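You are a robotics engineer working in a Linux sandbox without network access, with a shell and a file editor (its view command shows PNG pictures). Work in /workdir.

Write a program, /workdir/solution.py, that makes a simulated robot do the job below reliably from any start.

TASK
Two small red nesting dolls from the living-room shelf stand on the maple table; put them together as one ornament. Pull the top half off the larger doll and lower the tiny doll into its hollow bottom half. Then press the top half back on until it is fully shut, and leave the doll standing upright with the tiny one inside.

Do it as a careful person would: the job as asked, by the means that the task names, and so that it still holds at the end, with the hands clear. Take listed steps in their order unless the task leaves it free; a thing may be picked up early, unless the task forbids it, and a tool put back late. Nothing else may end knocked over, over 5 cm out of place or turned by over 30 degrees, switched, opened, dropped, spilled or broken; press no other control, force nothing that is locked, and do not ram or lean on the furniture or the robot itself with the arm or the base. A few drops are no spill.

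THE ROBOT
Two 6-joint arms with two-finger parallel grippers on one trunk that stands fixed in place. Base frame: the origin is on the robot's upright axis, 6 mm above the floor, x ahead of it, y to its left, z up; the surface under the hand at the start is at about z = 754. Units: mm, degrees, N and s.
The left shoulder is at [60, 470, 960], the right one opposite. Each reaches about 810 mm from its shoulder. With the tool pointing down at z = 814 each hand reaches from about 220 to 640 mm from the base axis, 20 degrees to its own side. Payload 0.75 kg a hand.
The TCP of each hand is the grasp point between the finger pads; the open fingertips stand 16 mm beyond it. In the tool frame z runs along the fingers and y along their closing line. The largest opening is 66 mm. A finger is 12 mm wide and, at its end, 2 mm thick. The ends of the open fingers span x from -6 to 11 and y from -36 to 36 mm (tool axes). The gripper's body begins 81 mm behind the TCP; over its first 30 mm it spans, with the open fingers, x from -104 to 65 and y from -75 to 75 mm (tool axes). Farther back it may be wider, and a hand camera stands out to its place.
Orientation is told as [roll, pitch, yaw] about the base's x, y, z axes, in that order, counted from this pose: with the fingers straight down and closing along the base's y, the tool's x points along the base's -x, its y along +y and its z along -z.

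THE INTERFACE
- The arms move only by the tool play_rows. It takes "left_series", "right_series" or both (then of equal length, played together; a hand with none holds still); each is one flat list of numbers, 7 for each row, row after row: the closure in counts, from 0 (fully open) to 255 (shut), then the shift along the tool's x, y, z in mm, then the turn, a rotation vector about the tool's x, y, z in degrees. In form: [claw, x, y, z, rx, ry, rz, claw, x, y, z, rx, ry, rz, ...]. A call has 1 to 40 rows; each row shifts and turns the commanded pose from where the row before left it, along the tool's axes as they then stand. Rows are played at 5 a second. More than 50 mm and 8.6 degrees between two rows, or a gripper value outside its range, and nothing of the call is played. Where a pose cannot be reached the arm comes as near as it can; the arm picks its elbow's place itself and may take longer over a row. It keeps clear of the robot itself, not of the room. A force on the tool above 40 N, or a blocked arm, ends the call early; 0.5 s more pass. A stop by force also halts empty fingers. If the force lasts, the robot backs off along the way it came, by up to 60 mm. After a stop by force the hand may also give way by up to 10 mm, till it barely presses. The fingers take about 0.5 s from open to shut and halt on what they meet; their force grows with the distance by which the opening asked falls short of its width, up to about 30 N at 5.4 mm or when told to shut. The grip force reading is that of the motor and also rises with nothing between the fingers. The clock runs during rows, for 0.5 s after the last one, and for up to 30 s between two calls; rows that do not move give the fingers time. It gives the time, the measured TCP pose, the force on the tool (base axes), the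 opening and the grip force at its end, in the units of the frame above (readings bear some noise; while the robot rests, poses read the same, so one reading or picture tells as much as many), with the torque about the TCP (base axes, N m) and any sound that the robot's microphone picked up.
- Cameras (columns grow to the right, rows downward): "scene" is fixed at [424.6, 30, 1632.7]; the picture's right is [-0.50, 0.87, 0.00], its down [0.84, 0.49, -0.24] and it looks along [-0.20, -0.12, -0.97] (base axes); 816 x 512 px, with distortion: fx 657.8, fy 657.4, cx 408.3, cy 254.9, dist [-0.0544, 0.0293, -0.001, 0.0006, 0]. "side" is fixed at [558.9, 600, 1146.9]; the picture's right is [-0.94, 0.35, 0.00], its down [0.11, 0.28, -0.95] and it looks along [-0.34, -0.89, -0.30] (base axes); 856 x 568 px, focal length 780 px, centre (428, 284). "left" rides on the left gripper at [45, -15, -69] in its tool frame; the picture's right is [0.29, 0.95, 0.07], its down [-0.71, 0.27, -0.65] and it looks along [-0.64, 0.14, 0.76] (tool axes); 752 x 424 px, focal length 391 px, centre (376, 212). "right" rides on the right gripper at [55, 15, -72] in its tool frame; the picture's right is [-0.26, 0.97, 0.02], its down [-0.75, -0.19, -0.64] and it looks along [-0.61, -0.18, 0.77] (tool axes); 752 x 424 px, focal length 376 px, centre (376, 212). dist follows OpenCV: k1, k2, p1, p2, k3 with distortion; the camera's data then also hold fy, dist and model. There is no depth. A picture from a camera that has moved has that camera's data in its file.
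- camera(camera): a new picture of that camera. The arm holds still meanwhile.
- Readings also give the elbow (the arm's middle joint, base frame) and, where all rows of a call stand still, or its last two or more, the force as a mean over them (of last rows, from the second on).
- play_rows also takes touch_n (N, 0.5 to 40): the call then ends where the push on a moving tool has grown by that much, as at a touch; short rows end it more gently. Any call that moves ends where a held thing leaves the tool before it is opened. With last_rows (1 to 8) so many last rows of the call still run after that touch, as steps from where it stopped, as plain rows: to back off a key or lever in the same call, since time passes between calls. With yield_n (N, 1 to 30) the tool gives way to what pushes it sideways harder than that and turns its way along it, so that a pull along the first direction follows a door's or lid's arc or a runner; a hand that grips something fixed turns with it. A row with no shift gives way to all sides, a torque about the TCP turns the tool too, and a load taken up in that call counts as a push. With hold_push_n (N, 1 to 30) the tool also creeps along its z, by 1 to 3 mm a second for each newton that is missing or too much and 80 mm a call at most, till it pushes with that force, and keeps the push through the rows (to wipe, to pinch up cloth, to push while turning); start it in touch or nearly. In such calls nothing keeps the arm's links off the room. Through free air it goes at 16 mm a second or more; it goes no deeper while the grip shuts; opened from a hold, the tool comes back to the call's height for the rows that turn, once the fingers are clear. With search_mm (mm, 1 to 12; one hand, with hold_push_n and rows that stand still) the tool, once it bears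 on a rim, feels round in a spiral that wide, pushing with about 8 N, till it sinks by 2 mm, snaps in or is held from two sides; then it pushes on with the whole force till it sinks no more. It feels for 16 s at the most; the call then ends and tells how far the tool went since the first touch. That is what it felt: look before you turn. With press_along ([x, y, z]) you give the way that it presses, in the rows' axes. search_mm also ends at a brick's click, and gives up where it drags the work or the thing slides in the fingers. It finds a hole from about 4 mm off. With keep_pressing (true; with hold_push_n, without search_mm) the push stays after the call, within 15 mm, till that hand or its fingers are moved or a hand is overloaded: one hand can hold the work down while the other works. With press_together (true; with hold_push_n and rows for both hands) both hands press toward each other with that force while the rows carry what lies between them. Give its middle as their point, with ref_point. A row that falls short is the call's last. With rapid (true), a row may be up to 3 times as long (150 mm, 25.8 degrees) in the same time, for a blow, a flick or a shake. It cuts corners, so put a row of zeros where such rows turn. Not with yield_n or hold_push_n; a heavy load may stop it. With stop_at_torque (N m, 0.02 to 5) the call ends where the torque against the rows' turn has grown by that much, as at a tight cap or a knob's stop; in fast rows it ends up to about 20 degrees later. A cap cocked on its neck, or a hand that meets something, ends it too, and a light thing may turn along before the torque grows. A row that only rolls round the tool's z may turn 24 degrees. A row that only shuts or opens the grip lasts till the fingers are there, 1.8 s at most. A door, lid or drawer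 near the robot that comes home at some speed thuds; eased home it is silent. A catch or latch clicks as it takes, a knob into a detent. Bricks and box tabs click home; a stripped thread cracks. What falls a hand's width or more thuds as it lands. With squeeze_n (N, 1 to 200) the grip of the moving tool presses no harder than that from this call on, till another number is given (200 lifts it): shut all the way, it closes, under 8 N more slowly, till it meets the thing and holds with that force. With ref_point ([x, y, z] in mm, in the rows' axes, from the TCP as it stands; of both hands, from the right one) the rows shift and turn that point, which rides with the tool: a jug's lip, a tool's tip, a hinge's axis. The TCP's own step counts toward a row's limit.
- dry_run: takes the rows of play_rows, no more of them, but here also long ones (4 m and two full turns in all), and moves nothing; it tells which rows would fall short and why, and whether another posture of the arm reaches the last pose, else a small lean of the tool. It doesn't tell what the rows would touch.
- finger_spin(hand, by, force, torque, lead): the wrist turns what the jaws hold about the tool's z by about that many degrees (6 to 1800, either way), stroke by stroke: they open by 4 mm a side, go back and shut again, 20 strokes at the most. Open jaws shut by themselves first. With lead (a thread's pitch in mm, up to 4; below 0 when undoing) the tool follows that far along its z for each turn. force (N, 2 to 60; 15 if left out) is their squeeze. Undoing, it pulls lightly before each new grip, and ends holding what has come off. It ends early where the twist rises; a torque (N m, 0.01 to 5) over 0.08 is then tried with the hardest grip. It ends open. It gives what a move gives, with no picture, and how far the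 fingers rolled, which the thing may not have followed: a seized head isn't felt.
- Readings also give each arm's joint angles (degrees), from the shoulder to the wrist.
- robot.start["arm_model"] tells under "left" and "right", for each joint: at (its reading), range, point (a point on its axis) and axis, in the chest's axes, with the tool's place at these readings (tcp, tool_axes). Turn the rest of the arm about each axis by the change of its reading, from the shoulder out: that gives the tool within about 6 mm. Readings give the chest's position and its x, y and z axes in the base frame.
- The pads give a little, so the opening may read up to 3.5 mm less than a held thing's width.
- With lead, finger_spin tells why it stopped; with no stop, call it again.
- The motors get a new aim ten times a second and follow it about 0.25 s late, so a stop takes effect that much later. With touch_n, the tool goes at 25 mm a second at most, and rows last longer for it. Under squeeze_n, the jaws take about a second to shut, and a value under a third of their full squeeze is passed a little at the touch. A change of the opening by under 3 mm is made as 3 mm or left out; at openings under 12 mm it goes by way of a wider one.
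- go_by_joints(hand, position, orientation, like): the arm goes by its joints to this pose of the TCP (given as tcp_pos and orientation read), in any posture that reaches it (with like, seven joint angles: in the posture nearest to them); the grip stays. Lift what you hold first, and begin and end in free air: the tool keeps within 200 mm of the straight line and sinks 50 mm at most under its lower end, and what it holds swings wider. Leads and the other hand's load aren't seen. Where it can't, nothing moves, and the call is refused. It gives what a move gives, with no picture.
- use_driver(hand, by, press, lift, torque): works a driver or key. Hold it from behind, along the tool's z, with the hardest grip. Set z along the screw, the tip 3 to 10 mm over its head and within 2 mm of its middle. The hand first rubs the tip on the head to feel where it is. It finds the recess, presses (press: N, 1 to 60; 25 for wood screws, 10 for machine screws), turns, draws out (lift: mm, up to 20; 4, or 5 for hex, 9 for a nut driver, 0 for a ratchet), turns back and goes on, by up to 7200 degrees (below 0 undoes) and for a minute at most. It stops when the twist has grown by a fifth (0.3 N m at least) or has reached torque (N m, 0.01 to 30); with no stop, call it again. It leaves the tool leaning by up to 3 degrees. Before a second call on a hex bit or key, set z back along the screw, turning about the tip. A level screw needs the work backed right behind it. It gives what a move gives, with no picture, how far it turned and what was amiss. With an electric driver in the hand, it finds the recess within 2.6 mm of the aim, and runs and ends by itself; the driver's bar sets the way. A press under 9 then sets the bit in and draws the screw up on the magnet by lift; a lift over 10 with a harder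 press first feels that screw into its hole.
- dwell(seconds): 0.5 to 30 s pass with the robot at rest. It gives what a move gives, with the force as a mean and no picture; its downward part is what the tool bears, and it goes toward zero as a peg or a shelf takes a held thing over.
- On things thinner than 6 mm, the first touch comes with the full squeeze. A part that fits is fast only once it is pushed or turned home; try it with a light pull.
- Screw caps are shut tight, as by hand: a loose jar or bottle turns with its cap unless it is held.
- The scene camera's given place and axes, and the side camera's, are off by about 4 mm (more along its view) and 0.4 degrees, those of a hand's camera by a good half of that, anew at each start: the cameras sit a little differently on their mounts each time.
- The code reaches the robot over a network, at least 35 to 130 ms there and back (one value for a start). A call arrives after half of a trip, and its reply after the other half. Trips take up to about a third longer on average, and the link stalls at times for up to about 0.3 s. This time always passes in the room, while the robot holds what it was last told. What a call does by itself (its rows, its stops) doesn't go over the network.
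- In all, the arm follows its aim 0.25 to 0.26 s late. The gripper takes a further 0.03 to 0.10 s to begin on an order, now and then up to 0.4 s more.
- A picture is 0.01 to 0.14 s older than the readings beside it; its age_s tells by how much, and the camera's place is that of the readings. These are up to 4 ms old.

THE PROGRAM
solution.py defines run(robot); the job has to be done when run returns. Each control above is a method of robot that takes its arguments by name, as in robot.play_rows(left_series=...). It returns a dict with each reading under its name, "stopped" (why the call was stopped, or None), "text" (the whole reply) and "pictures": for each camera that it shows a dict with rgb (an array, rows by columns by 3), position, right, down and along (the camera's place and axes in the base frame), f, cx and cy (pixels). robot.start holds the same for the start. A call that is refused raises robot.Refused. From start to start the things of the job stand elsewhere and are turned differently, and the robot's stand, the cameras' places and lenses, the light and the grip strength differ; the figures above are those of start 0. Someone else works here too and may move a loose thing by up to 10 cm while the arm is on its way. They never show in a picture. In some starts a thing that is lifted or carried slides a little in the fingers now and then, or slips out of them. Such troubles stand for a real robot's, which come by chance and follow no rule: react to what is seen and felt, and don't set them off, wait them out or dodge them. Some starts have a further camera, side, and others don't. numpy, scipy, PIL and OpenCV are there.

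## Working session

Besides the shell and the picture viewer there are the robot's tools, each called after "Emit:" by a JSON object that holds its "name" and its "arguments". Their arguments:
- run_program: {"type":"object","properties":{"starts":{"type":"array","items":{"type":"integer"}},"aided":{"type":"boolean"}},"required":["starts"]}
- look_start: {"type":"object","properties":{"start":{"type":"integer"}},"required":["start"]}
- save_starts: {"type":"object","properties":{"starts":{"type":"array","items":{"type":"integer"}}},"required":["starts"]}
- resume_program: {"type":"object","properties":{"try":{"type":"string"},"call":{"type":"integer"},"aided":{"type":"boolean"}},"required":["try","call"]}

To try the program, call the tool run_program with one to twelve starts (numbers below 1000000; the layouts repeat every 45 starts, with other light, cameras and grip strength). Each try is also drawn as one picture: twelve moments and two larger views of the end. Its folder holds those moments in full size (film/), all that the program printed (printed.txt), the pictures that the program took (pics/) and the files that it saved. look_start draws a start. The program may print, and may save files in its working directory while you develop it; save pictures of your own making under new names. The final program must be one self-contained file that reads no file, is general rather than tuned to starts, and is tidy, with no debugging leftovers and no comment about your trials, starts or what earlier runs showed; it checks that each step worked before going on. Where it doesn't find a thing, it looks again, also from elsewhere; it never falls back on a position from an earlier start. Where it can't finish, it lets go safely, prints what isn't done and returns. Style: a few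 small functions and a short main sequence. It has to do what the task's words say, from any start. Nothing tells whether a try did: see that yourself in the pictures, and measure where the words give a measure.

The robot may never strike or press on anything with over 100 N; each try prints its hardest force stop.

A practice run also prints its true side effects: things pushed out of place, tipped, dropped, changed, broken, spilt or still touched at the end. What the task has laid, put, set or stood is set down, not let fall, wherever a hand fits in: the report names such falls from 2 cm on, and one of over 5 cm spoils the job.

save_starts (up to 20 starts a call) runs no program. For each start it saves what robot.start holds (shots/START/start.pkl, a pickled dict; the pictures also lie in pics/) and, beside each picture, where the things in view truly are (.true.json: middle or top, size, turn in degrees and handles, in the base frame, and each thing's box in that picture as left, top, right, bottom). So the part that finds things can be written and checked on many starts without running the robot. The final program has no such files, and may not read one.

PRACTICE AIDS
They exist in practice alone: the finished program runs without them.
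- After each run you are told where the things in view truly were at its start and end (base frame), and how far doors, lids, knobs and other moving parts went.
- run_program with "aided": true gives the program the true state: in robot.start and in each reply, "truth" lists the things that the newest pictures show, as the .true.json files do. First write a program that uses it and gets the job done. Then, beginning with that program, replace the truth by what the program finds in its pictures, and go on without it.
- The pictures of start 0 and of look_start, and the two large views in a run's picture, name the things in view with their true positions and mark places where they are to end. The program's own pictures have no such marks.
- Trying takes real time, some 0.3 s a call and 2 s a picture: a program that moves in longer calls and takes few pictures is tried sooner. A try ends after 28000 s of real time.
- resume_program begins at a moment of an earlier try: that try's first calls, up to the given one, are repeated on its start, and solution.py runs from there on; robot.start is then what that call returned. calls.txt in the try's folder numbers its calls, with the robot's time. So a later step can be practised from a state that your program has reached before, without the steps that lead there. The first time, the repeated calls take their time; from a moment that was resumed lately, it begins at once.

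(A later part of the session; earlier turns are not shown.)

Emit:
{"name": "run_program", "arguments": {"starts": [1,3,4,8,39,33], "aided": true}}

```text
start 1: the program ran to its end; ended at 7 s after 4 calls; force stops 0; side effects: none; picture: runs/032_start1/film.png
truly, at the start (base frame, mm): second smallest nesting doll middle [508.0, -58.0, 773.0], turned 72.0 degrees; smallest nesting doll middle [468.0, -21.0, 777.0], turned -59.0 degrees; top of the second smallest nesting doll middle [508.0, -58.0, 798.0], turned 72.0 degrees; poetry book middle [613.0, -391.0, 794.0], turned 46.0 degrees; travel book middle [613.0, -391.0, 773.0], turned 59.0 degrees
truly, at the end (base frame, mm): second smallest nesting doll middle [508.0, -58.0, 773.0], turned 72.0 degrees; smallest nesting doll middle [468.0, -21.0, 777.0], turned -59.0 degrees; top of the second smallest nesting doll middle [508.0, -58.0, 798.0], turned 72.0 degrees; tea timer middle [764.0, 117.0, 823.0], turned 77.0 degrees; tumbler middle [706.0, 216.0, 807.0], turned 50.0 degrees; poetry book middle [613.0, -391.0, 794.0], turned 46.0 degrees; travel book middle [613.0, -391.0, 773.0], turned 59.0 degrees; mug middle [706.0, 327.0, 808.0], turned -143.0 degrees; teaspoon middle [794.0, 244.0, 768.0], turned 78.0 degrees
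run;   File "solution.py", line 1056, in run;   File "solution.py", line 956, in open_doll;   File "solution.py", line 861, in hold_halves;   File "solution.py", line 1078, in <lambda>;   File "solution.py", line 1098, in fn;   File "solution.py", line 702, in take;   File "solution.py", line 634, in look_at;   File "solution.py", line 1078, in <lambda>; TypeError: _fit() takes 7 positional arguments but 8 were given

start 3: the program ran to its end; ended at 7 s after 4 calls; force stops 0; side effects: none; picture: runs/032_start3/film.png
truly, at the start (base frame, mm): second smallest nesting doll middle [439.0, 79.0, 765.0], turned 104.0 degrees; smallest nesting doll middle [330.0, 89.0, 769.0], turned -172.0 degrees; top of the second smallest nesting doll middle [439.0, 79.0, 791.0], turned 104.0 degrees; poetry book middle [624.0, -229.0, 784.0], turned 37.0 degrees; tumbler middle [527.0, 443.0, 797.0], turned 49.0 degrees; travel book middle [625.0, -230.0, 763.0], turned 50.0 degrees
truly, at the end (base frame, mm): second smallest nesting doll middle [439.0, 79.0, 765.0], turned 104.0 degrees; smallest nesting doll middle [330.0, 89.0, 769.0], turned -172.0 degrees; top of the second smallest nesting doll middle [439.0, 79.0, 791.0], turned 104.0 degrees; tumbler middle [527.0, 443.0, 797.0], turned 49.0 degrees; tea timer middle [674.0, 345.0, 814.0], turned 103.0 degrees; poetry book middle [624.0, -229.0, 784.0], turned 37.0 degrees; travel book middle [625.0, -230.0, 763.0], turned 50.0 degrees; mug middle [543.0, 555.0, 799.0], turned -173.0 degrees; sugar bowl lid middle [759.0, 416.0, 827.0], turned 135.0 degrees
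run;   File "solution.py", line 1056, in run;   File "solution.py", line 956, in open_doll;   File "solution.py", line 861, in hold_halves;   File "solution.py", line 1078, in <lambda>;   File "solution.py", line 1098, in fn;   File "solution.py", line 702, in take;   File "solution.py", line 634, in look_at;   File "solution.py", line 1078, in <lambda>; TypeError: _fit() takes 7 positional arguments but 8 were given

start 4: the program ran to its end; ended at 7 s after 4 calls; force stops 0; side effects: none; picture: runs/032_start4/film.png
truly, at the start (base frame, mm): second smallest nesting doll middle [442.0, 8.0, 766.0], turned 79.0 degrees; smallest nesting doll middle [458.0, -85.0, 770.0], turned -151.0 degrees; top of the second smallest nesting doll middle [442.0, 8.0, 791.0], turned 79.0 degrees; tea timer middle [671.0, 129.0, 815.0], turned 90.0 degrees; poetry book middle [620.0, -387.0, 785.0], turned 89.0 degrees
truly, at the end (base frame, mm): second smallest nesting doll middle [442.0, 8.0, 766.0], turned 79.0 degrees; smallest nesting doll middle [458.0, -85.0, 770.0], turned -151.0 degrees; top of the second smallest nesting doll middle [442.0, 8.0, 791.0], turned 79.0 degrees; tea timer middle [671.0, 129.0, 815.0], turned 90.0 degrees; poetry book middle [620.0, -387.0, 785.0], turned 89.0 degrees; travel book middle [620.0, -387.0, 764.0], turned 102.0 degrees
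run;   File "solution.py", line 1056, in run;   File "solution.py", line 956, in open_doll;   File "solution.py", line 861, in hold_halves;   File "solution.py", line 1078, in <lambda>;   File "solution.py", line 1098, in fn;   File "solution.py", line 702, in take;   File "solution.py", line 634, in look_at;   File "solution.py", line 1078, in <lambda>; TypeError: _fit() takes 7 positional arguments but 8 were given

start 8: the program ran to its end; ended at 7 s after 4 calls; force stops 0; side effects: none; picture: runs/032_start8/film.png
truly, at the start (base frame, mm): second smallest nesting doll middle [439.0, -27.0, 768.0], turned 79.0 degrees; smallest nesting doll middle [306.0, -121.0, 773.0], turned 137.0 degrees; top of the second smallest nesting doll middle [439.0, -27.0, 796.0], turned 79.0 degrees; poetry book middle [563.0, -354.0, 787.0], turned 102.0 degrees; travel book middle [563.0, -354.0, 766.0], turned 115.0 degrees; tea timer middle [692.0, 147.0, 816.0], turned 87.0 degrees; tumbler middle [633.0, 266.0, 800.0], turned 124.0 degrees
truly, at the end (base frame, mm): second smallest nesting doll middle [439.0, -27.0, 768.0], turned 79.0 degrees; smallest nesting doll middle [306.0, -121.0, 773.0], turned 137.0 degrees; top of the second smallest nesting doll middle [439.0, -27.0, 796.0], turned 79.0 degrees; poetry book middle [563.0, -354.0, 787.0], turned 102.0 degrees; travel book middle [563.0, -354.0, 766.0], turned 115.0 degrees; tea timer middle [692.0, 147.0, 816.0], turned 87.0 degrees; tumbler middle [633.0, 266.0, 800.0], turned 124.0 degrees
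run;   File "solution.py", line 1056, in run;   File "solution.py", line 956, in open_doll;   File "solution.py", line 861, in hold_halves;   File "solution.py", line 1078, in <lambda>;   File "solution.py", line 1098, in fn;   File "solution.py", line 702, in take;   File "solution.py", line 634, in look_at;   File "solution.py", line 1078, in <lambda>; TypeError: _fit() takes 7 positional arguments but 8 were given

start 39: the program ran to its end; ended at 8 s after 4 calls; force stops 0; side effects: none; picture: runs/032_start39/film.png
truly, at the start (base frame, mm): second smallest nesting doll middle [423.0, 1.0, 775.0], turned 106.0 degrees; smallest nesting doll middle [380.0, 9.0, 780.0], turned 28.0 degrees; top of the second smallest nesting doll middle [423.0, 1.0, 802.0], turned 106.0 degrees; tumbler middle [551.0, 258.0, 807.0], turned 97.0 degrees; poetry book middle [582.0, -264.0, 794.0], turned 99.0 degrees; travel book middle [582.0, -264.0, 773.0], turned 112.0 degrees; tea timer middle [675.0, 108.0, 824.0], turned 139.0 degrees
truly, at the end (base frame, mm): second smallest nesting doll middle [423.0, 1.0, 775.0], turned 106.0 degrees; smallest nesting doll middle [380.0, 9.0, 780.0], turned 28.0 degrees; top of the second smallest nesting doll middle [423.0, 1.0, 802.0], turned 106.0 degrees; poetry book middle [582.0, -264.0, 794.0], turned 99.0 degrees; travel book middle [582.0, -264.0, 773.0], turned 112.0 degrees; tea timer middle [675.0, 108.0, 824.0], turned 139.0 degrees; tumbler middle [551.0, 258.0, 807.0], turned 97.0 degrees
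run;   File "solution.py", line 1056, in run;   File "solution.py", line 956, in open_doll;   File "solution.py", line 861, in hold_halves;   File "solution.py", line 1078, in <lambda>;   File "solution.py", line 1098, in fn;   File "solution.py", line 702, in take;   File "solution.py", line 634, in look_at;   File "solution.py", line 1078, in <lambda>; TypeError: _fit() takes 7 positional arguments but 8 were given

start 33: the program ran to its end; ended at 6 s after 4 calls; force stops 0; side effects: none; picture: runs/032_start33/film.png
truly, at the start (base frame, mm): second smallest nesting doll middle [573.0, -672.0, 778.0], turned 48.0 degrees; smallest nesting doll middle [570.0, -616.0, 782.0], turned 149.0 degrees; poetry book middle [457.0, -1043.0, 796.0], turned 58.0 degrees; travel book middle [457.0, -1044.0, 775.0], turned 71.0 degrees
truly, at the end (base frame, mm): second smallest nesting doll middle [573.0, -672.0, 778.0], turned 48.0 degrees; smallest nesting doll middle [570.0, -616.0, 782.0], turned 149.0 degrees; top of the second smallest nesting doll middle [573.0, -672.0, 806.0], turned 48.0 degrees; tea timer middle [856.0, -686.0, 825.0], turned 44.0 degrees; poetry book middle [457.0, -1043.0, 796.0], turned 58.0 degrees; tumbler middle [827.0, -521.0, 809.0], turned 1.0 degrees; travel book middle [457.0, -1044.0, 775.0], turned 71.0 degrees
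run;   File "solution.py", line 1056, in run;   File "solution.py", line 956, in open_doll;   File "solution.py", line 861, in hold_halves;   File "solution.py", line 1078, in <lambda>;   File "solution.py", line 1098, in fn;   File "solution.py", line 702, in take;   File "solution.py", line 634, in look_at;   File "solution.py", line 1078, in <lambda>; TypeError: _fit() takes 7 positional arguments but 8 were given
```

```bash
cd /workdir && cat mk.sh && cat src/dbg.py && cat src/1_head.py && cat src/2_vis.py
```

```text
#!/bin/bash
# mk.sh: development build; mk.sh final: the tidy file alone
cd /workdir
if [ "$1" = final ]; then cat src/[1-5]_*.py | grep -v '# DEBUG' > solution.py; else cat src/[1-5]_*.py $1 src/dbg.py > solution.py; fi
python3 -m py_compile solution.py && wc -l solution.py


# ======== development logging only
import pickle as _pk, traceback as _tb
np.set_printoptions(precision=1, suppress=True, linewidth=200, floatmode='fixed')
_LOG = []; _print = print; _TXT = []
def print(*a, end='\n'):
    s = ' '.join(map(str, a)) + end; _TXT.append(s)
def _truth(t):
    return ' '.join('%s%s/%d' % (x['name'][:3], [int(c) for c in x['centre']], x.get('tilt', -1)) for x in t or [] if 'doll' in x['name'])
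def _wrap(cls, name, fn):
    old = getattr(cls, name); setattr(cls, name, lambda s, *a, **k: fn(old, s, *a, **k))
def _play(old, s, poses, **k):
    try: old(s, poses, **k)
    finally:
        r = s.reading
        print('      .', s.name[0], r['time_s'], s.pos, 'lead', s.ik(*s.aim, s.joints) - s.joints, 'w', s.width, 'F', np.array(r[s.name + '_force']).round().astype(int))
def _call(old, s, c, **k):
    r = old(s, c, **k)
    if r.get('heard'): print('  HEARD', r['heard'], r['time_s'])
    return r
_wrap(Link, 'call', _call)
def _view(old, s, picture, shift=0):
    old(s, picture, shift); s.log = dict(pic=picture, shift=shift, hide=[], fits=[], n=len(_LOG), truth=_TR[0]); _LOG.append(s.log)
    print('      . pic', s.log['n'], _truth(_TR[0]))
def _hide(old, s, c): s.log['hide'].append(c); old(s, c)
def _fit(old, s, part, size, p, R, doubt):
    f = old(s, part, size, p, R, doubt); s.log['fits'].append((tuple(part), size, p, R, doubt, tuple(f)))
    print('      . fit', part.name, '%.2f' % f.score, f.p, 'moved', f.p - p, 'tilt', rotvec(f.R)[:2], 'H %.1f' % size); return f
def _stage(name):
    def fn(old, s, *a, **k):
        print(' >', name, *[x.name if hasattr(x, 'name') else np.round(x, 1) for x in a if not isinstance(x, Fit)]); r = old(s, *a, **k)
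        if name == 'take': print('   took H %.1f w %.1f' % (s.size, a[0].width), 'bias', a[0].bias)
        return r
    return fn
_TR = [None]; DBG = []
_mp = make_plan
def make_plan(*a):
    p = _mp(*a); print(' plan %.1f' % p.cost, p.worker.name, p.place, p.heading, p.holder_heading); return p
_wrap(Arm, 'play', _play); _wrap(View, '__init__', _view); _wrap(View, 'hide', _hide); _wrap(View, 'fit', _fit)
for _n in 'take pull set_down hover carry finish press seat find right recover bring stand_up'.split():
    if hasattr(Job, _n): _wrap(Job, _n, _stage(_n))
class _Robot:
    def __init__(s, r): s._r = r
    def __getattr__(s, k): return getattr(s._r, k)
    def camera(s, **k):
        r = s._r.camera(**k); _TR[0] = r.get('truth'); return r
_run = run
def run(robot):
    try: _run(_Robot(robot))
    except Exception: print(_tb.format_exc())
    T = ''.join(_TXT); open('log.txt', 'w').write(T); _pk.dump(_LOG, open('log.pkl', 'wb'))
    _print('\n'.join(l for l in T.split('\n') if l and (l[0] != ' ' or l.startswith('  HEARD') or l.startswith('  File'))).replace('  HEARD ', '').replace('; the commanded pose is now the measured one', '').replace('\n', '; ')[-420:])
"""Nests the tiny doll in the larger one.

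One hand, the holder, keeps the larger doll's bottom half (the cup) still. The other, the worker,
pulls the top off, stands it aside, lowers the tiny doll into the cup and presses the top back on.
The arms' readings are too coarse for this, so each step is guided and checked by fitting the
dolls' shape to pictures. Units: mm, degrees and N.
"""
from collections import namedtuple
from contextlib import suppress
from itertools import product

import cv2
import numpy as np
from numpy.linalg import norm
from scipy.interpolate import PchipInterpolator
from scipy.ndimage import binary_fill_holes, map_coordinates
from scipy.optimize import linear_sum_assignment
from scipy.spatial.transform import Rotation

UP = np.array([0.0, 0.0, 1.0])
FLAT = np.array([1.0, 1.0, 0.0])
LEVEL = np.eye(3)


class Trouble(Exception):
    """A step did not work."""


def unit(v):
    return v / norm(v, axis=-1, keepdims=True)


def cheapest(options):
    return min(options, key=lambda option: option[0])


def turn(axes, degrees):
    return Rotation.from_euler(axes, degrees, degrees=True).as_matrix()


def rotvec(R):
    return Rotation.from_matrix(R).as_rotvec(degrees=True)


def matrix(vector):
    return Rotation.from_rotvec(vector, degrees=True).as_matrix()


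# ---------------------------------------------------------------- seeing

# The dolls' profile, in parts of their height.
HEIGHTS = np.r_[np.linspace(0, 0.95, 20), 0.98, 0.995, 1]
RADII = np.array([.21, .2264, .2415, .2562, .2698, .2796, .2848, .287, .2862, .2826, .2768, .269,
                  .257, .2418, .229, .2199, .2121, .2008, .1797, .1356, .0863, .043, 0])
ARC = np.r_[0, np.cumsum(np.hypot(np.diff(HEIGHTS), np.diff(RADII)))]
PROFILE = PchipInterpolator(ARC, np.c_[RADII, HEIGHTS])
BELLY, SEAM, LIP, GOLD_BANDS = 2 * RADII.max(), 0.451, 0.053, (0.064, 0.633)

# A part's size against the larger doll, its stretch of the profile, and its tilt when it lies.
Part = namedtuple("Part", "name scale low high lying")
DOLL, TINY = Part("larger doll", 1, 0, 1, 92), Part("tiny doll", 0.654, 0, 1, 98)
TOP, CUP = Part("top half", 1, SEAM, 1, 106), Part("bottom half", 1, 0, SEAM, 80)
HEAD = Part("tiny doll's head", TINY.scale, 0.7, 1, None)

# How well a part matches a picture (0 to 1), the middle of its base and its axes.
Fit = namedtuple("Fit", "score p R")

# Corners of a fully open finger as the hand's camera sees it (tool axes).
FINGER = np.array([[-13.6, 36.8, -20.3], [-0.55, 33.2, 16], [9.05, 33.2, 16], [9.05, 35.8, 16],
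                   [16.5, 51.4, -20.3]])


def outline(eye, part, size, p, R):
    """Points of a part's visible contour and bands, their normals, and which lie on a band."""
    size = size * part.scale
    eye = R.T @ (eye - p) / size + part.low * UP
    ends = np.interp([part.low + 0.02, part.high - 0.002], HEIGHTS, ARC)
    arc = np.linspace(*ends, int(60 * (part.high - part.low)))
    (r, z), (dr, dz) = PROFILE(arc).T, unit(PROFILE(arc, 1)).T
    graze = (r * dz - (z - eye[2]) * dr) / (dz * norm(eye[:2]))
    r, z, dr, dz, graze = np.tile(np.array([r, z, dr, dz, graze])[:, abs(graze) < 1], 2)
    a = np.arctan2(eye[1], eye[0]) + np.arccos(graze) * np.repeat([1, -1], len(r) // 2)
    points = [np.c_[r * np.cos(a), r * np.sin(a), z]]
    normals, band = [np.c_[dz * np.cos(a), dz * np.sin(a), -dr]], [False] * len(a)
    a = np.arange(0, 2 * np.pi, 0.09)
    out = np.c_[np.cos(a), np.sin(a), 0 * a]
    bands = [(z, 0) for z in GOLD_BANDS if norm(eye) < 8]
    for z, side in [(part.low, -1), (part.high, 1)] + bands:
        if part.low <= z <= part.high and z < 1:
            arc = np.interp(z, HEIGHTS, ARC)
            ring, (dr, dz) = PROFILE(arc)[0] * out + z * UP, unit(PROFILE(arc, 1))
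            facing = ((dz * out - dr * UP) * unit(eye - ring)).sum(1) > 0.1
            points.append(ring[facing])
            normals.append((side or 1) * unit(np.cross(np.cross(UP, out), ring - eye))[facing])
            band += [side == 0] * facing.sum()
    points = (np.vstack(points) - part.low * UP) * size
    return points @ R.T + p, np.vstack(normals) @ R.T, np.array(band)


def raised(fit, height):
    return fit._replace(p=fit.p + height * fit.R[:, 2])


def best(fits):
    return max(fits, key=lambda fit: fit.score)


def robust_solve(J, miss, window, stiffness, prior=0):
    """Least squares for J x = miss that discounts outliers and leans toward a prior."""
    x = np.zeros(J.shape[1])
    for spread in window / np.array([2, 3, 4]):
        weighted = J.T * (miss <= window) / (1 + ((miss - J @ x) / spread) ** 2)
        x = np.linalg.solve(weighted @ J + np.diag(stiffness), weighted @ miss + stiffness * prior)
    return x


class View:
    """A picture with its camera. A doll is darker or redder than whatever lies behind it."""

    def __init__(self, picture, shift=0):
        self.eye = np.array(picture["position"]) + shift
        self.axes = np.array([picture[k] for k in ("right", "down", "along")])
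        self.f = picture["f"]
        self.lens = (np.array([[self.f, 0, picture["cx"] - 0.5],
                               [0, picture.get("fy", self.f), picture["cy"] - 0.5], [0, 0, 1]]),
                     np.float64(picture.get("dist", [0] * 5)))
        r, g, _ = cv2.split(cv2.GaussianBlur(np.float32(picture["rgb"]), (0, 0), 0.8))
        self.light, self.red = np.maximum(1.3 * g - 0.3 * r, -5), r - g
        self.redness = np.log((r + 15) / (g + 15))
        self.tone = cv2.GaussianBlur(np.log(g + 15) - 1.5 * self.redness, (0, 0), 2)
        self.free = np.ones(r.shape, np.uint8)

    def project(self, points):
        local = (np.atleast_2d(points) - self.eye) @ self.axes.T
        return cv2.projectPoints(local, np.zeros(3), np.zeros(3), *self.lens)[0][:, 0]

    def at_height(self, pixel, z):
        ray = np.r_[cv2.undistortPoints(np.float64([[pixel]]), *self.lens)[0, 0], 1] @ self.axes
        return self.eye + ray * (z - self.eye[2]) / min(ray[2], -0.01)

    def hide(self, corners):
        polygon = [cv2.convexHull(self.project(corners).round().astype(np.int32))]
        cv2.fillPoly(self.free, polygon, 0)
        cv2.polylines(self.free, polygon, True, 0, 11)

    def slide(self, points, normals, band, window):
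        """The shift across the view, within so many pixels, that best lays an outline on edges."""
        at = self.project(points)
        n = unit(self.project(points + 0.1 * normals) - at)
        at, n = np.r_[at - 2 * n * band[:, None], (at + 2 * n)[band]], np.r_[n, -n[band]]
        pad = 2 * window + 2
        slope = np.array(np.gradient(self.tone)[::-1])
        slope *= self.free / (np.hypot(*slope) + 0.04)
        slope = np.pad(slope, [(0, 0), (pad, pad), (pad, pad)])
        near = ((at > -window) & (at < np.array(self.free.shape[::-1]) + window)).all(1)
        votes = np.zeros((2 * window + 1,) * 2, np.float32)
        for (x, y), (a, b) in zip(at[near].round().astype(int) + pad, n[near].tolist()):
            patch = slope[:, y - window:y + window + 1, x - window:x + window + 1]
            votes += a * patch[0] + b * patch[1]
        pixels = np.array(cv2.minMaxLoc(votes)[3]) - window
        return pixels @ self.axes[:2] * ((points.mean(0) - self.eye) @ self.axes[2]) / self.f

    def edges(self, points, normals, band, window):
        """For each point: pixels to its edge, pixels per mm of shift, and whether it is in view."""
        at = self.project(points)
        n = unit(self.project(points + 0.1 * normals) - at)
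        steps = np.arange(-window - 3, window + 3.01, 0.25)
        probes = np.moveaxis(at[:, None] + steps[:, None] * n[:, None], 2, 0)[::-1]
        light, red = (map_coordinates(m, probes, order=1, mode="nearest")
                      for m in (self.light, self.red))
        free = map_coordinates(self.free, probes, order=0)[:, 12:-12] > 0
        ridge = light[:, 12:-12] - np.maximum(light[:, 24:], light[:, :-24])
        step = np.maximum(light[:, 16:-8] - light[:, 8:-16], red[:, 8:-16] - red[:, 16:-8])
        strength = np.where(band[:, None], ridge, step) * free
        seen = free[:, free.shape[1] // 2]
        miss = np.where(seen & (strength.max(1) > 5), steps[12:-12][strength.argmax(1)], 1e3)
        J = np.stack([10 * ((self.project(points + 0.1 * d) - at) * n).sum(1) for d in LEVEL], 1)
        return miss, J, seen

    def refine(self, part, size, p, R, windows=(9, 6, 4, 3, 2, 3)):
        """Settles a part's pose on the nearby edges."""
        expected, stiffness = R, np.repeat([1e-3, 0.9], 3)
        for window in windows:
            points, normals, band = outline(self.eye, part, size, p, R)
            miss, J, seen = self.edges(points, normals, band, window)
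            J = np.c_[J, np.radians(np.cross(points - p, J))]
            x = robust_solve(J, miss, window, stiffness, np.r_[0, 0, 0, rotvec(expected @ R.T)])
            p, R = p + x[:3], matrix(x[3:]) @ R
        return Fit((abs(miss) < 1.1).sum() / max(seen.sum(), 0.6 * len(seen)), p, R)

    def fit(self, part, size, p, R, doubt, rise=np.inf):
        """The best pose of a part within about `doubt` mm of p, and within `rise` of its height."""
        half = R[:, 2] * size * part.scale * (part.high - part.low) / 2
        sight, fits = p + half - self.eye, [Fit(0, p, R), self.refine(part, size, p, R)]
        depths = int(doubt / norm(sight) / 0.06) + 1
        for k in range(-depths, depths + 1):
            guess = p + sight * (1.06 ** k - 1)
            for window in (int(doubt * self.f / norm(sight)), 8):
                guess = guess + self.slide(*outline(self.eye, part, size, guess, R), window)
            fits.append(self.refine(part, size, guess, R))
        return best(fit for fit in fits if norm(fit.p - p) < 1.5 * doubt + 5 and abs(fit.p - p)[2] < rise)

    def clutter(self, place):
        """A cost that grows as the table round a place is less evenly coloured."""
        around = [place + (x, y, 0) for x, y in product(range(-25, 26, 5), repeat=2)]
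        redness = map_coordinates(self.redness, self.project(around).T[::-1], order=1)
        return min((redness.std() / 0.08) ** 2, 3)

    def heads(self, z):
        """Place and diameter of each small, dark red spot at about that height, roundest first."""
        blurred = cv2.GaussianBlur(self.redness, (0, 0), 3.5)
        excess = cv2.morphologyEx(blurred, cv2.MORPH_TOPHAT, np.ones((61, 61), np.uint8))
        peaks = (blurred == cv2.dilate(blurred, np.ones((15, 15), np.uint8))) & (excess > 0.1)
        grid, found = np.mgrid[-30:31, -30:31], []
        r = np.hypot(*grid)
        for peak in np.argwhere(peaks & (self.free > 0)):
            scale = self.f / ((self.at_height(peak[::-1], z) - self.eye) @ self.axes[2])
            pixels = peak[:, None, None] + scale * grid
            redness, light = (cv2.medianBlur(map_coordinates(m, pixels, order=1, mode="nearest"), 5)
                              for m in (self.redness, self.light))
            core, ring = r < 5, abs(r - 27) < 3
            redness -= np.median(redness[ring])
            contrast, mottle = np.median(redness[core]), np.percentile(abs(redness[ring]), 60)
            shade = np.median(light[core]) / max(np.median(light[ring]), 1)
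            if scale > 0.3 and 0.11 < contrast < 0.62 and mottle < 0.1 and shade < 0.78:
                labels = cv2.connectedComponents(np.uint8(redness > contrast / 2), connectivity=4)[1]
                spot = binary_fill_holes(labels == np.bincount(labels[core])[1:].argmax() + 1)
                diameter = 2 * np.sqrt(spot.sum() / np.pi)
                spread = np.sqrt(8 * grid[:, spot].var(axis=1).sum()) / diameter
                place = self.at_height(pixels[::-1, spot].mean(1), z)
                if 11 < diameter < 33 and spread < 1.4 and all(norm(place - s[1]) > 12 for s in found):
                    found.append((spread + 0.1 * shade, place, diameter))
        return [spot[1:] for spot in sorted(found, key=lambda spot: spot[0])]
```

```bash
cd /workdir && cat src/3_arm.py && cat src/4_plan.py
```

```text
# ---------------------------------------------------------------- moving

FLANGE = np.array([[0, 0, 1.0], [0, 1, 0], [-1, 0, 0]])
UPPER_ARM, FOREARM, HAND = np.array([59.55, 0, 300]), 300.0, 199.75
PAD_GIVE = 0.7  # in a light grip the opening reads so much too small
TIP = np.array([9.0, 0, 16])  # the fingertips' lower corner (tool axes)

# Per joint: the lead that its aim needs against weight and friction, and its N m per degree.
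SAG = np.array([0, -0.65, 0.06, -0.1, -0.25, 0])
FRICTION = np.array([0.18, 1.3, 0.38, 0.12, 0.19, 0.15])
STIFFNESS = np.array([3.8, 2.5, 5, 0.5, 4, 1])


def attitude(heading, pitch):
    """Axes of a tool that points along a heading, so far below level, with its camera beneath."""
    return turn("ZY", [heading, pitch]) @ FLANGE


class Link:
    """The robot's controls, with its newest readings and all that it has heard."""

    def __init__(self, robot):
        self.robot, self.reading, self.heard = robot, dict(robot.start), ""

    def call(self, control, **arguments):
        try:
            reply = getattr(self.robot, control)(**arguments)
        except self.robot.Refused as refusal:
            raise Trouble(f"the robot refused: {refusal}")
        self.reading.update(reply)
        self.heard += str(reply.get("heard") or "")
        return reply

    def picture(self, camera):
        return self.call("camera", camera=camera)["pictures"][camera]


class Arm:
    """One arm with its gripper and camera, steered joint by joint."""

    def __init__(self, link, name):
        self.link, self.name, self.reading = link, name, link.reading
        self.side = 1 if name == "right" else -1
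        self.mirror = np.array([self.side, 1, 1, self.side, 1, self.side])
        self.shoulder = np.array([60, -470.0 * self.side, 960])
        self.aim = self.pos, self.axes
        self.part = self.held = None  # what the hand holds, and its fit in the tool's axes
        self.failures = []  # places and headings at which a grip went wrong
        self.claw, self.sag, self.practice = 0, SAG.copy(), np.zeros(6)
        # How the room appears shifted and tilted to this arm, whose readings are not true.
        self.bias, self.tilt = np.zeros(3), LEVEL
        self.camera_shift = self.calibrate()

    @property
    def pos(self):
        return np.array(self.reading[self.name + "_tcp_pos"])

    @property
    def axes(self):
        return turn("xyz", self.reading[self.name + "_orientation"]) * [-1, 1, -1]

    @property
    def width(self):
        return self.reading[self.name + "_grip_width"]

    @property
    def joints(self):
        return self.ik(self.pos, self.axes, np.delete(self.reading[self.name + "_joint angles"], 2))

    @property
    def load(self):
        """Where the held part is by this arm's readings."""
        return Fit(self.held.score, self.pos + self.axes @ self.held.p, self.axes @ self.held.R)

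    @load.setter
    def load(self, fit):
        self.held = Fit(fit.score, self.axes.T @ (fit.p - self.pos), self.axes.T @ fit.R)

    def fk(self, q):
        q = q * self.mirror
        upper = turn("ZY", q[:2])
        fore = upper @ turn("Y", q[2] - 90)
        hand = fore @ turn("XYX", q[3:])
        return self.shoulder + upper @ UPPER_ARM + FOREARM * fore[:, 0] + HAND * hand[:, 0], hand @ FLANGE

    def ik(self, p, R, like=None):
        """Joint angles for a pose, or the outstretched arm for one that is too far off."""
        wrist, upper = p - HAND * R[:, 2] - self.shoulder, norm(UPPER_ARM)
        far = min(norm(wrist), upper + FOREARM - 0.1)
        swing, lean, crook = np.degrees(np.arctan2([wrist[1], norm(wrist[:2]), UPPER_ARM[0]],
                                                   [wrist[0], wrist[2], UPPER_ARM[2]]))
        lift = lean - crook - np.degrees(np.arccos((upper**2 + far**2 - FOREARM**2) / (2 * upper * far)))
        elbow = crook + np.degrees(np.arccos((far**2 - upper**2 - FOREARM**2) / (2 * upper * FOREARM)))
        fore = turn("ZY", [swing, lift + elbow - 90])
        hand = Rotation.from_matrix(fore.T @ R @ FLANGE.T).as_euler("XYX", degrees=True)
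        q = np.r_[swing, lift, elbow, hand] * self.mirror
        flipped = np.r_[q[:3], q[3] % 360 - 180, -q[4], q[5] % 360 - 180]
        return flipped if like is not None and norm(flipped - like) < norm(q - like) else q

    def jacobian(self):
        """The TCP's mm per degree of each joint."""
        q = self.joints
        return np.array([self.fk(q + d)[0] - self.fk(q - d)[0] for d in 0.5 * np.eye(6)]).T

    def play(self, poses, **options):
        """Plays one row for each pose."""
        for first in range(0, len(poses), 40):
            rows = []
            for p, R in poses[first:first + 40]:
                at, axes = self.aim
                shift, spin = (axes.T @ (p - at)).round(1), rotvec(axes.T @ R).round(2)
                rows += [self.claw, *shift.tolist(), *spin.tolist()]
                self.aim = at + axes @ shift, axes @ matrix(spin)
            if self.link.call("play_rows", **{self.name + "_series": rows}, **options)["stopped"]:
                self.aim, self.practice = (self.pos, self.axes), np.zeros(6)
                raise Trouble(f"the {self.name} arm was stopped: {self.reading['stopped']}")

    def path(self, first, last, count):
        """Poses along a line between two postures. The hand stays level, and pitches down on the
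        way to spare the wrist a flip; where that doesn't help, it turns as its joints do."""
        swing = [self.fk(q) for q in np.linspace(first, last, count + 1)]
        line = np.linspace(swing[0][0], swing[-1][0], count + 1)
        ends = [Rotation.from_matrix(swing[k][1] @ FLANGE.T).as_euler("ZXY", degrees=True) for k in (0, -1)]
        bow = np.outer(np.sin(np.linspace(0, np.pi, count + 1)), (0, 0, 1))
        paths = [(35, list(zip(line, [R for _, R in swing])))]
        for dip in range(0, 50, 10):
            poses = list(zip(line, turn("ZXY", np.linspace(*ends, count + 1) + dip * bow) @ FLANGE))
            jump = abs(np.diff([self.ik(*pose) for pose in poses], axis=0)).max()
            paths.append((max(jump, 10) + 0.3 * dip, poses))
        return cheapest(paths)[1]

    def step(self, change, pace=10, push=0, free=True):
        """Turns the joints by `change`, at `pace` mm a row, bearing down with `push` newtons.

        Moves through free air teach it how far each joint sags."""
        q = self.joints
        lead = self.sag + FRICTION * np.tanh(change / 0.05)
        load = -push * np.degrees(self.jacobian()[2]) / 1000 / STIFFNESS
        count = int(max(norm(self.fk(q + change)[0] - self.pos) / pace, norm(change) / 6)) + 1
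        poses = self.path(q + lead + load, q + lead + load + change, count)
        self.play(spaced([self.aim] + poses[count == 1:]) + poses[-1:])
        if free:
            moved = abs(change) > 0.1
            self.sag += moved * (q + change - self.joints) / np.minimum(self.practice + 1, 6)
            self.sag, self.practice = np.clip(self.sag, SAG - 2, SAG + 2), self.practice + moved

    def nudge(self, shift, **options):
        """A small shift that leaves the sticky shoulder joint where it is."""
        weights = np.array([0.5, 0, 0.7, 1, 1, 0])
        J = self.jacobian() * weights
        self.step(weights * (J.T @ np.linalg.solve(J @ J.T + 0.3 * LEVEL, shift)), **options)

    def go(self, p, R, pace=30, **options):
        self.step(self.ik(p, R) - self.joints, pace, **options)

    def reach(self, p, R, within=0.9):
        """Goes to a pose nearby and corrects until the readings agree."""
        for _ in range(10):
            if norm(p - self.pos) > 5 or norm(rotvec(R.T @ self.axes)) > 2:
                self.go(p, R, 10)
            elif norm(p - self.pos) > within:
                self.nudge(p - self.pos)
        if norm(p - self.pos) > within + 8:
            raise Trouble(f"the {self.name} hand cannot get to {p.round()}")

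    def bear(self, push):
        """Stays where it is and bears down with so many newtons."""
        self.step(np.zeros(6), push=push, free=False)

    def open(self, width=66):
        self.claw = int(np.clip((66 - width) / 0.261, 0, 255))
        self.play([self.aim] * 2)

    def shut(self, force):
        self.claw = 255
        self.play([self.aim] * 2, squeeze_n=force)

    def let_go(self):
        """Opens the fingers a little and backs the hand away."""
        self.open(self.width + 14)
        self.part = self.held = None
        for up, pace in ((10, 5), (25, 15)):
            self.go(self.pos - 25 * self.axes[:, 2] + up * UP, self.axes, pace)

    def calibrate(self):
        """The error in the camera's given place (tool axes), from how it sees the open fingers."""
        view, points, normals = View(self.reading["pictures"][self.name]), [], []
        for side, corner in product((-1, 1), (0, 1, 3)):
            a, b = (FINGER[corner:corner + 2] * [1, side, 1]) @ self.axes.T + self.pos
            points.append(a + np.linspace(0.15, 0.85, 10)[:, None] * (b - a))
            normals.append(side * unit(np.cross(b - a, points[-1] - view.eye)))
        points, normals = np.vstack(points), np.vstack(normals)
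        band, fits = np.zeros(len(points), bool), []
        for shift in np.outer((0, -4, 4, -8, 8), view.axes[2]):
            shift += view.slide(points + shift, normals, band, 35)
            for window in (16, 12, 8, 5, 3):
                miss, J, _ = view.edges(points + shift, normals, band, window)
                shift += robust_solve(J, miss, window, np.full(3, 0.05))
            fits.append(Fit((abs(miss) < 1.1).mean(), shift, LEVEL))
        return -self.axes.T @ best(fits).p

    def look(self):
        """A new picture from this hand, with its own fingers masked."""
        view = View(self.link.picture(self.name), self.axes @ self.camera_shift)
        finger = FINGER - [0, 33 - self.width / 2, 0]
        finger[[0, 4]] += [[1], [0.7]] * (finger[[0, 4]] - finger[[1, 3]])
        for side in (-1, 1):
            view.hide((finger * [1, side, 1]) @ self.axes.T + self.pos)
        return view


def spaced(poses):
    """The poses after the first, with more put in where one row would be too long."""
    filled = []
    for (p0, R0), (p1, R1) in zip(poses, poses[1:]):
        spin = rotvec(R0.T @ R1)
        count = int(max(norm(p1 - p0) / 45, norm(spin) / 8)) + 1
        filled += [(p0 + t * (p1 - p0), R0 @ matrix(t * spin)) for t in np.arange(1, count + 1) / count]
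    return filled


# ---------------------------------------------------------------- planning

WORKER_PITCH, HOLDER_PITCH = 44, 36
BODY_FRONT = 255  # the least x for the gripper's body near the table
HEADINGS = range(-120, 121, 5)
# Discs (distance behind the fingertips, radius) that cover a hand, and the worker's low parts.
WHOLE_HAND = np.array([(0, 26), (30, 42), (75, 72), (115, 60)])
LOW_PARTS = np.array([(0, 20), (25, 24), (60, 14), (100, 18)])
NOTHING = np.zeros((0, 3))
# Where the two arms' reaches overlap.
MEETING_PLACES = list(product((400, 450, 500), (-80, -40, 0, 40, 80)))

Plan = namedtuple("Plan", "cost worker holder place heading holder_heading")


def footprint(place, heading, shape):
    return np.c_[place[:2] - shape[:, :1] * turn("z", heading)[:2, 0], shape[:, 1]]


def disc(place, radius):
    return NOTHING if place is None else np.array([[*place[:2], radius]])


def crowding(a, b):
    """A cost that grows as two sets of discs come closer than 20 mm."""
    gap = (norm(a[:, None, :2] - b[:, :2], axis=2) - a[:, 2:] - b[:, 2]).min(initial=20)
    return (2 - gap / 10) ** 2


def strain_at(arm, p, R):
    """A cost that grows as a pose nears the arm's limits or the robot's body."""
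    far, q = norm(p - HAND * R[:, 2] - arm.shoulder), abs(arm.ik(p, R))
    excess = np.maximum(0, [(far - 560) / 18, (far - 590) / 3, (280 - far) / 15, (25 - q[4]) / 10,
                            (q[4] - 85) / 5, (q[3] - 120) / 10, (q[5] - 150) / 5,
                            (BODY_FRONT - (p - 110 * R[:, 2])[0]) / 8])
    return excess @ excess


def strain(arm, place, heading, pitch):
    """The cost of a grip at a place; it grows where such a grip has failed."""
    R = attitude(heading, pitch)
    failed = sum(norm(place - where) < 25 and abs(heading - how) < 12 for where, how in arm.failures)
    return strain_at(arm, place + 20 * UP - R @ TIP, R) + (heading / 100) ** 2 + 2 * failed


def easiest_heading(worker, place, things, holder_hand, liked=None):
    """Cost and heading of the worker's best grip at a place, among things and the other hand."""
    return min((strain(worker, place, heading, WORKER_PITCH)
                + crowding(footprint(place, heading, LOW_PARTS), things)
                + crowding(footprint(place, heading, WHOLE_HAND), holder_hand)
                + (0 if liked is None else abs(heading - liked) / 60), heading)
               for heading in HEADINGS)


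def plan_at(place, worker, holder, other):
    """The best way for the hands to face each other at a place, their cameras' views crossing."""
    plans = []
    for heading in HEADINGS:
        facing = heading - 150 * worker.side
        if facing in HEADINGS:
            cost = (strain(worker, place, heading, WORKER_PITCH)
                    + strain(holder, place, facing, HOLDER_PITCH)
                    + crowding(footprint(place, heading, LOW_PARTS), disc(other, 9))
                    + crowding(footprint(place, facing, WHOLE_HAND), disc(other, 12)))
            plans.append((cost, heading, facing))
    cost, heading, facing = min(plans)
    if other is not None:
        cost += easiest_heading(worker, other, disc(place, 17), footprint(place, facing, WHOLE_HAND))[0]
    return Plan(cost, worker, holder, place, heading, facing)


def plan_lying(arms, place, azimuth, things):
    """Cost, arm, roll and pitch of the best grip on a lying part whose head points to that azimuth."""
    options = []
    for arm, roll, pitch in product(arms, (0, 180), range(54, 130, 12)):
        R = attitude(azimuth, pitch) @ turn("z", roll)
        hand = np.c_[place[:2] - np.outer((0, 40), R[:2, 2]), (24, 30)]
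        cost = strain_at(arm, place + 25 * UP, R) + crowding(hand, things)
        options.append((cost + (abs(pitch - 126) / 8 if roll == 0 and pitch > 110 else 8), arm, roll, pitch))
    return cheapest(options)


def make_plan(arms, doll, other, meeting_places):
    """Who does what, and where: at the doll's own place, unless that is cramped or out of reach."""
    plans = []
    for place in [doll] + [np.r_[xy, doll[2]] for xy in meeting_places]:
        for worker, holder in (arms, arms[::-1]):
            fetch = easiest_heading(worker, doll, disc(other, 11), NOTHING)[0]
            detour = 0 if place is doll else 6 + fetch + norm(place - doll) / 100
            if all(detour < plan.cost for plan in plans):
                plan = plan_at(place, worker, holder, other)
                plans.append(plan._replace(cost=plan.cost + detour))
    return cheapest(plans)
```

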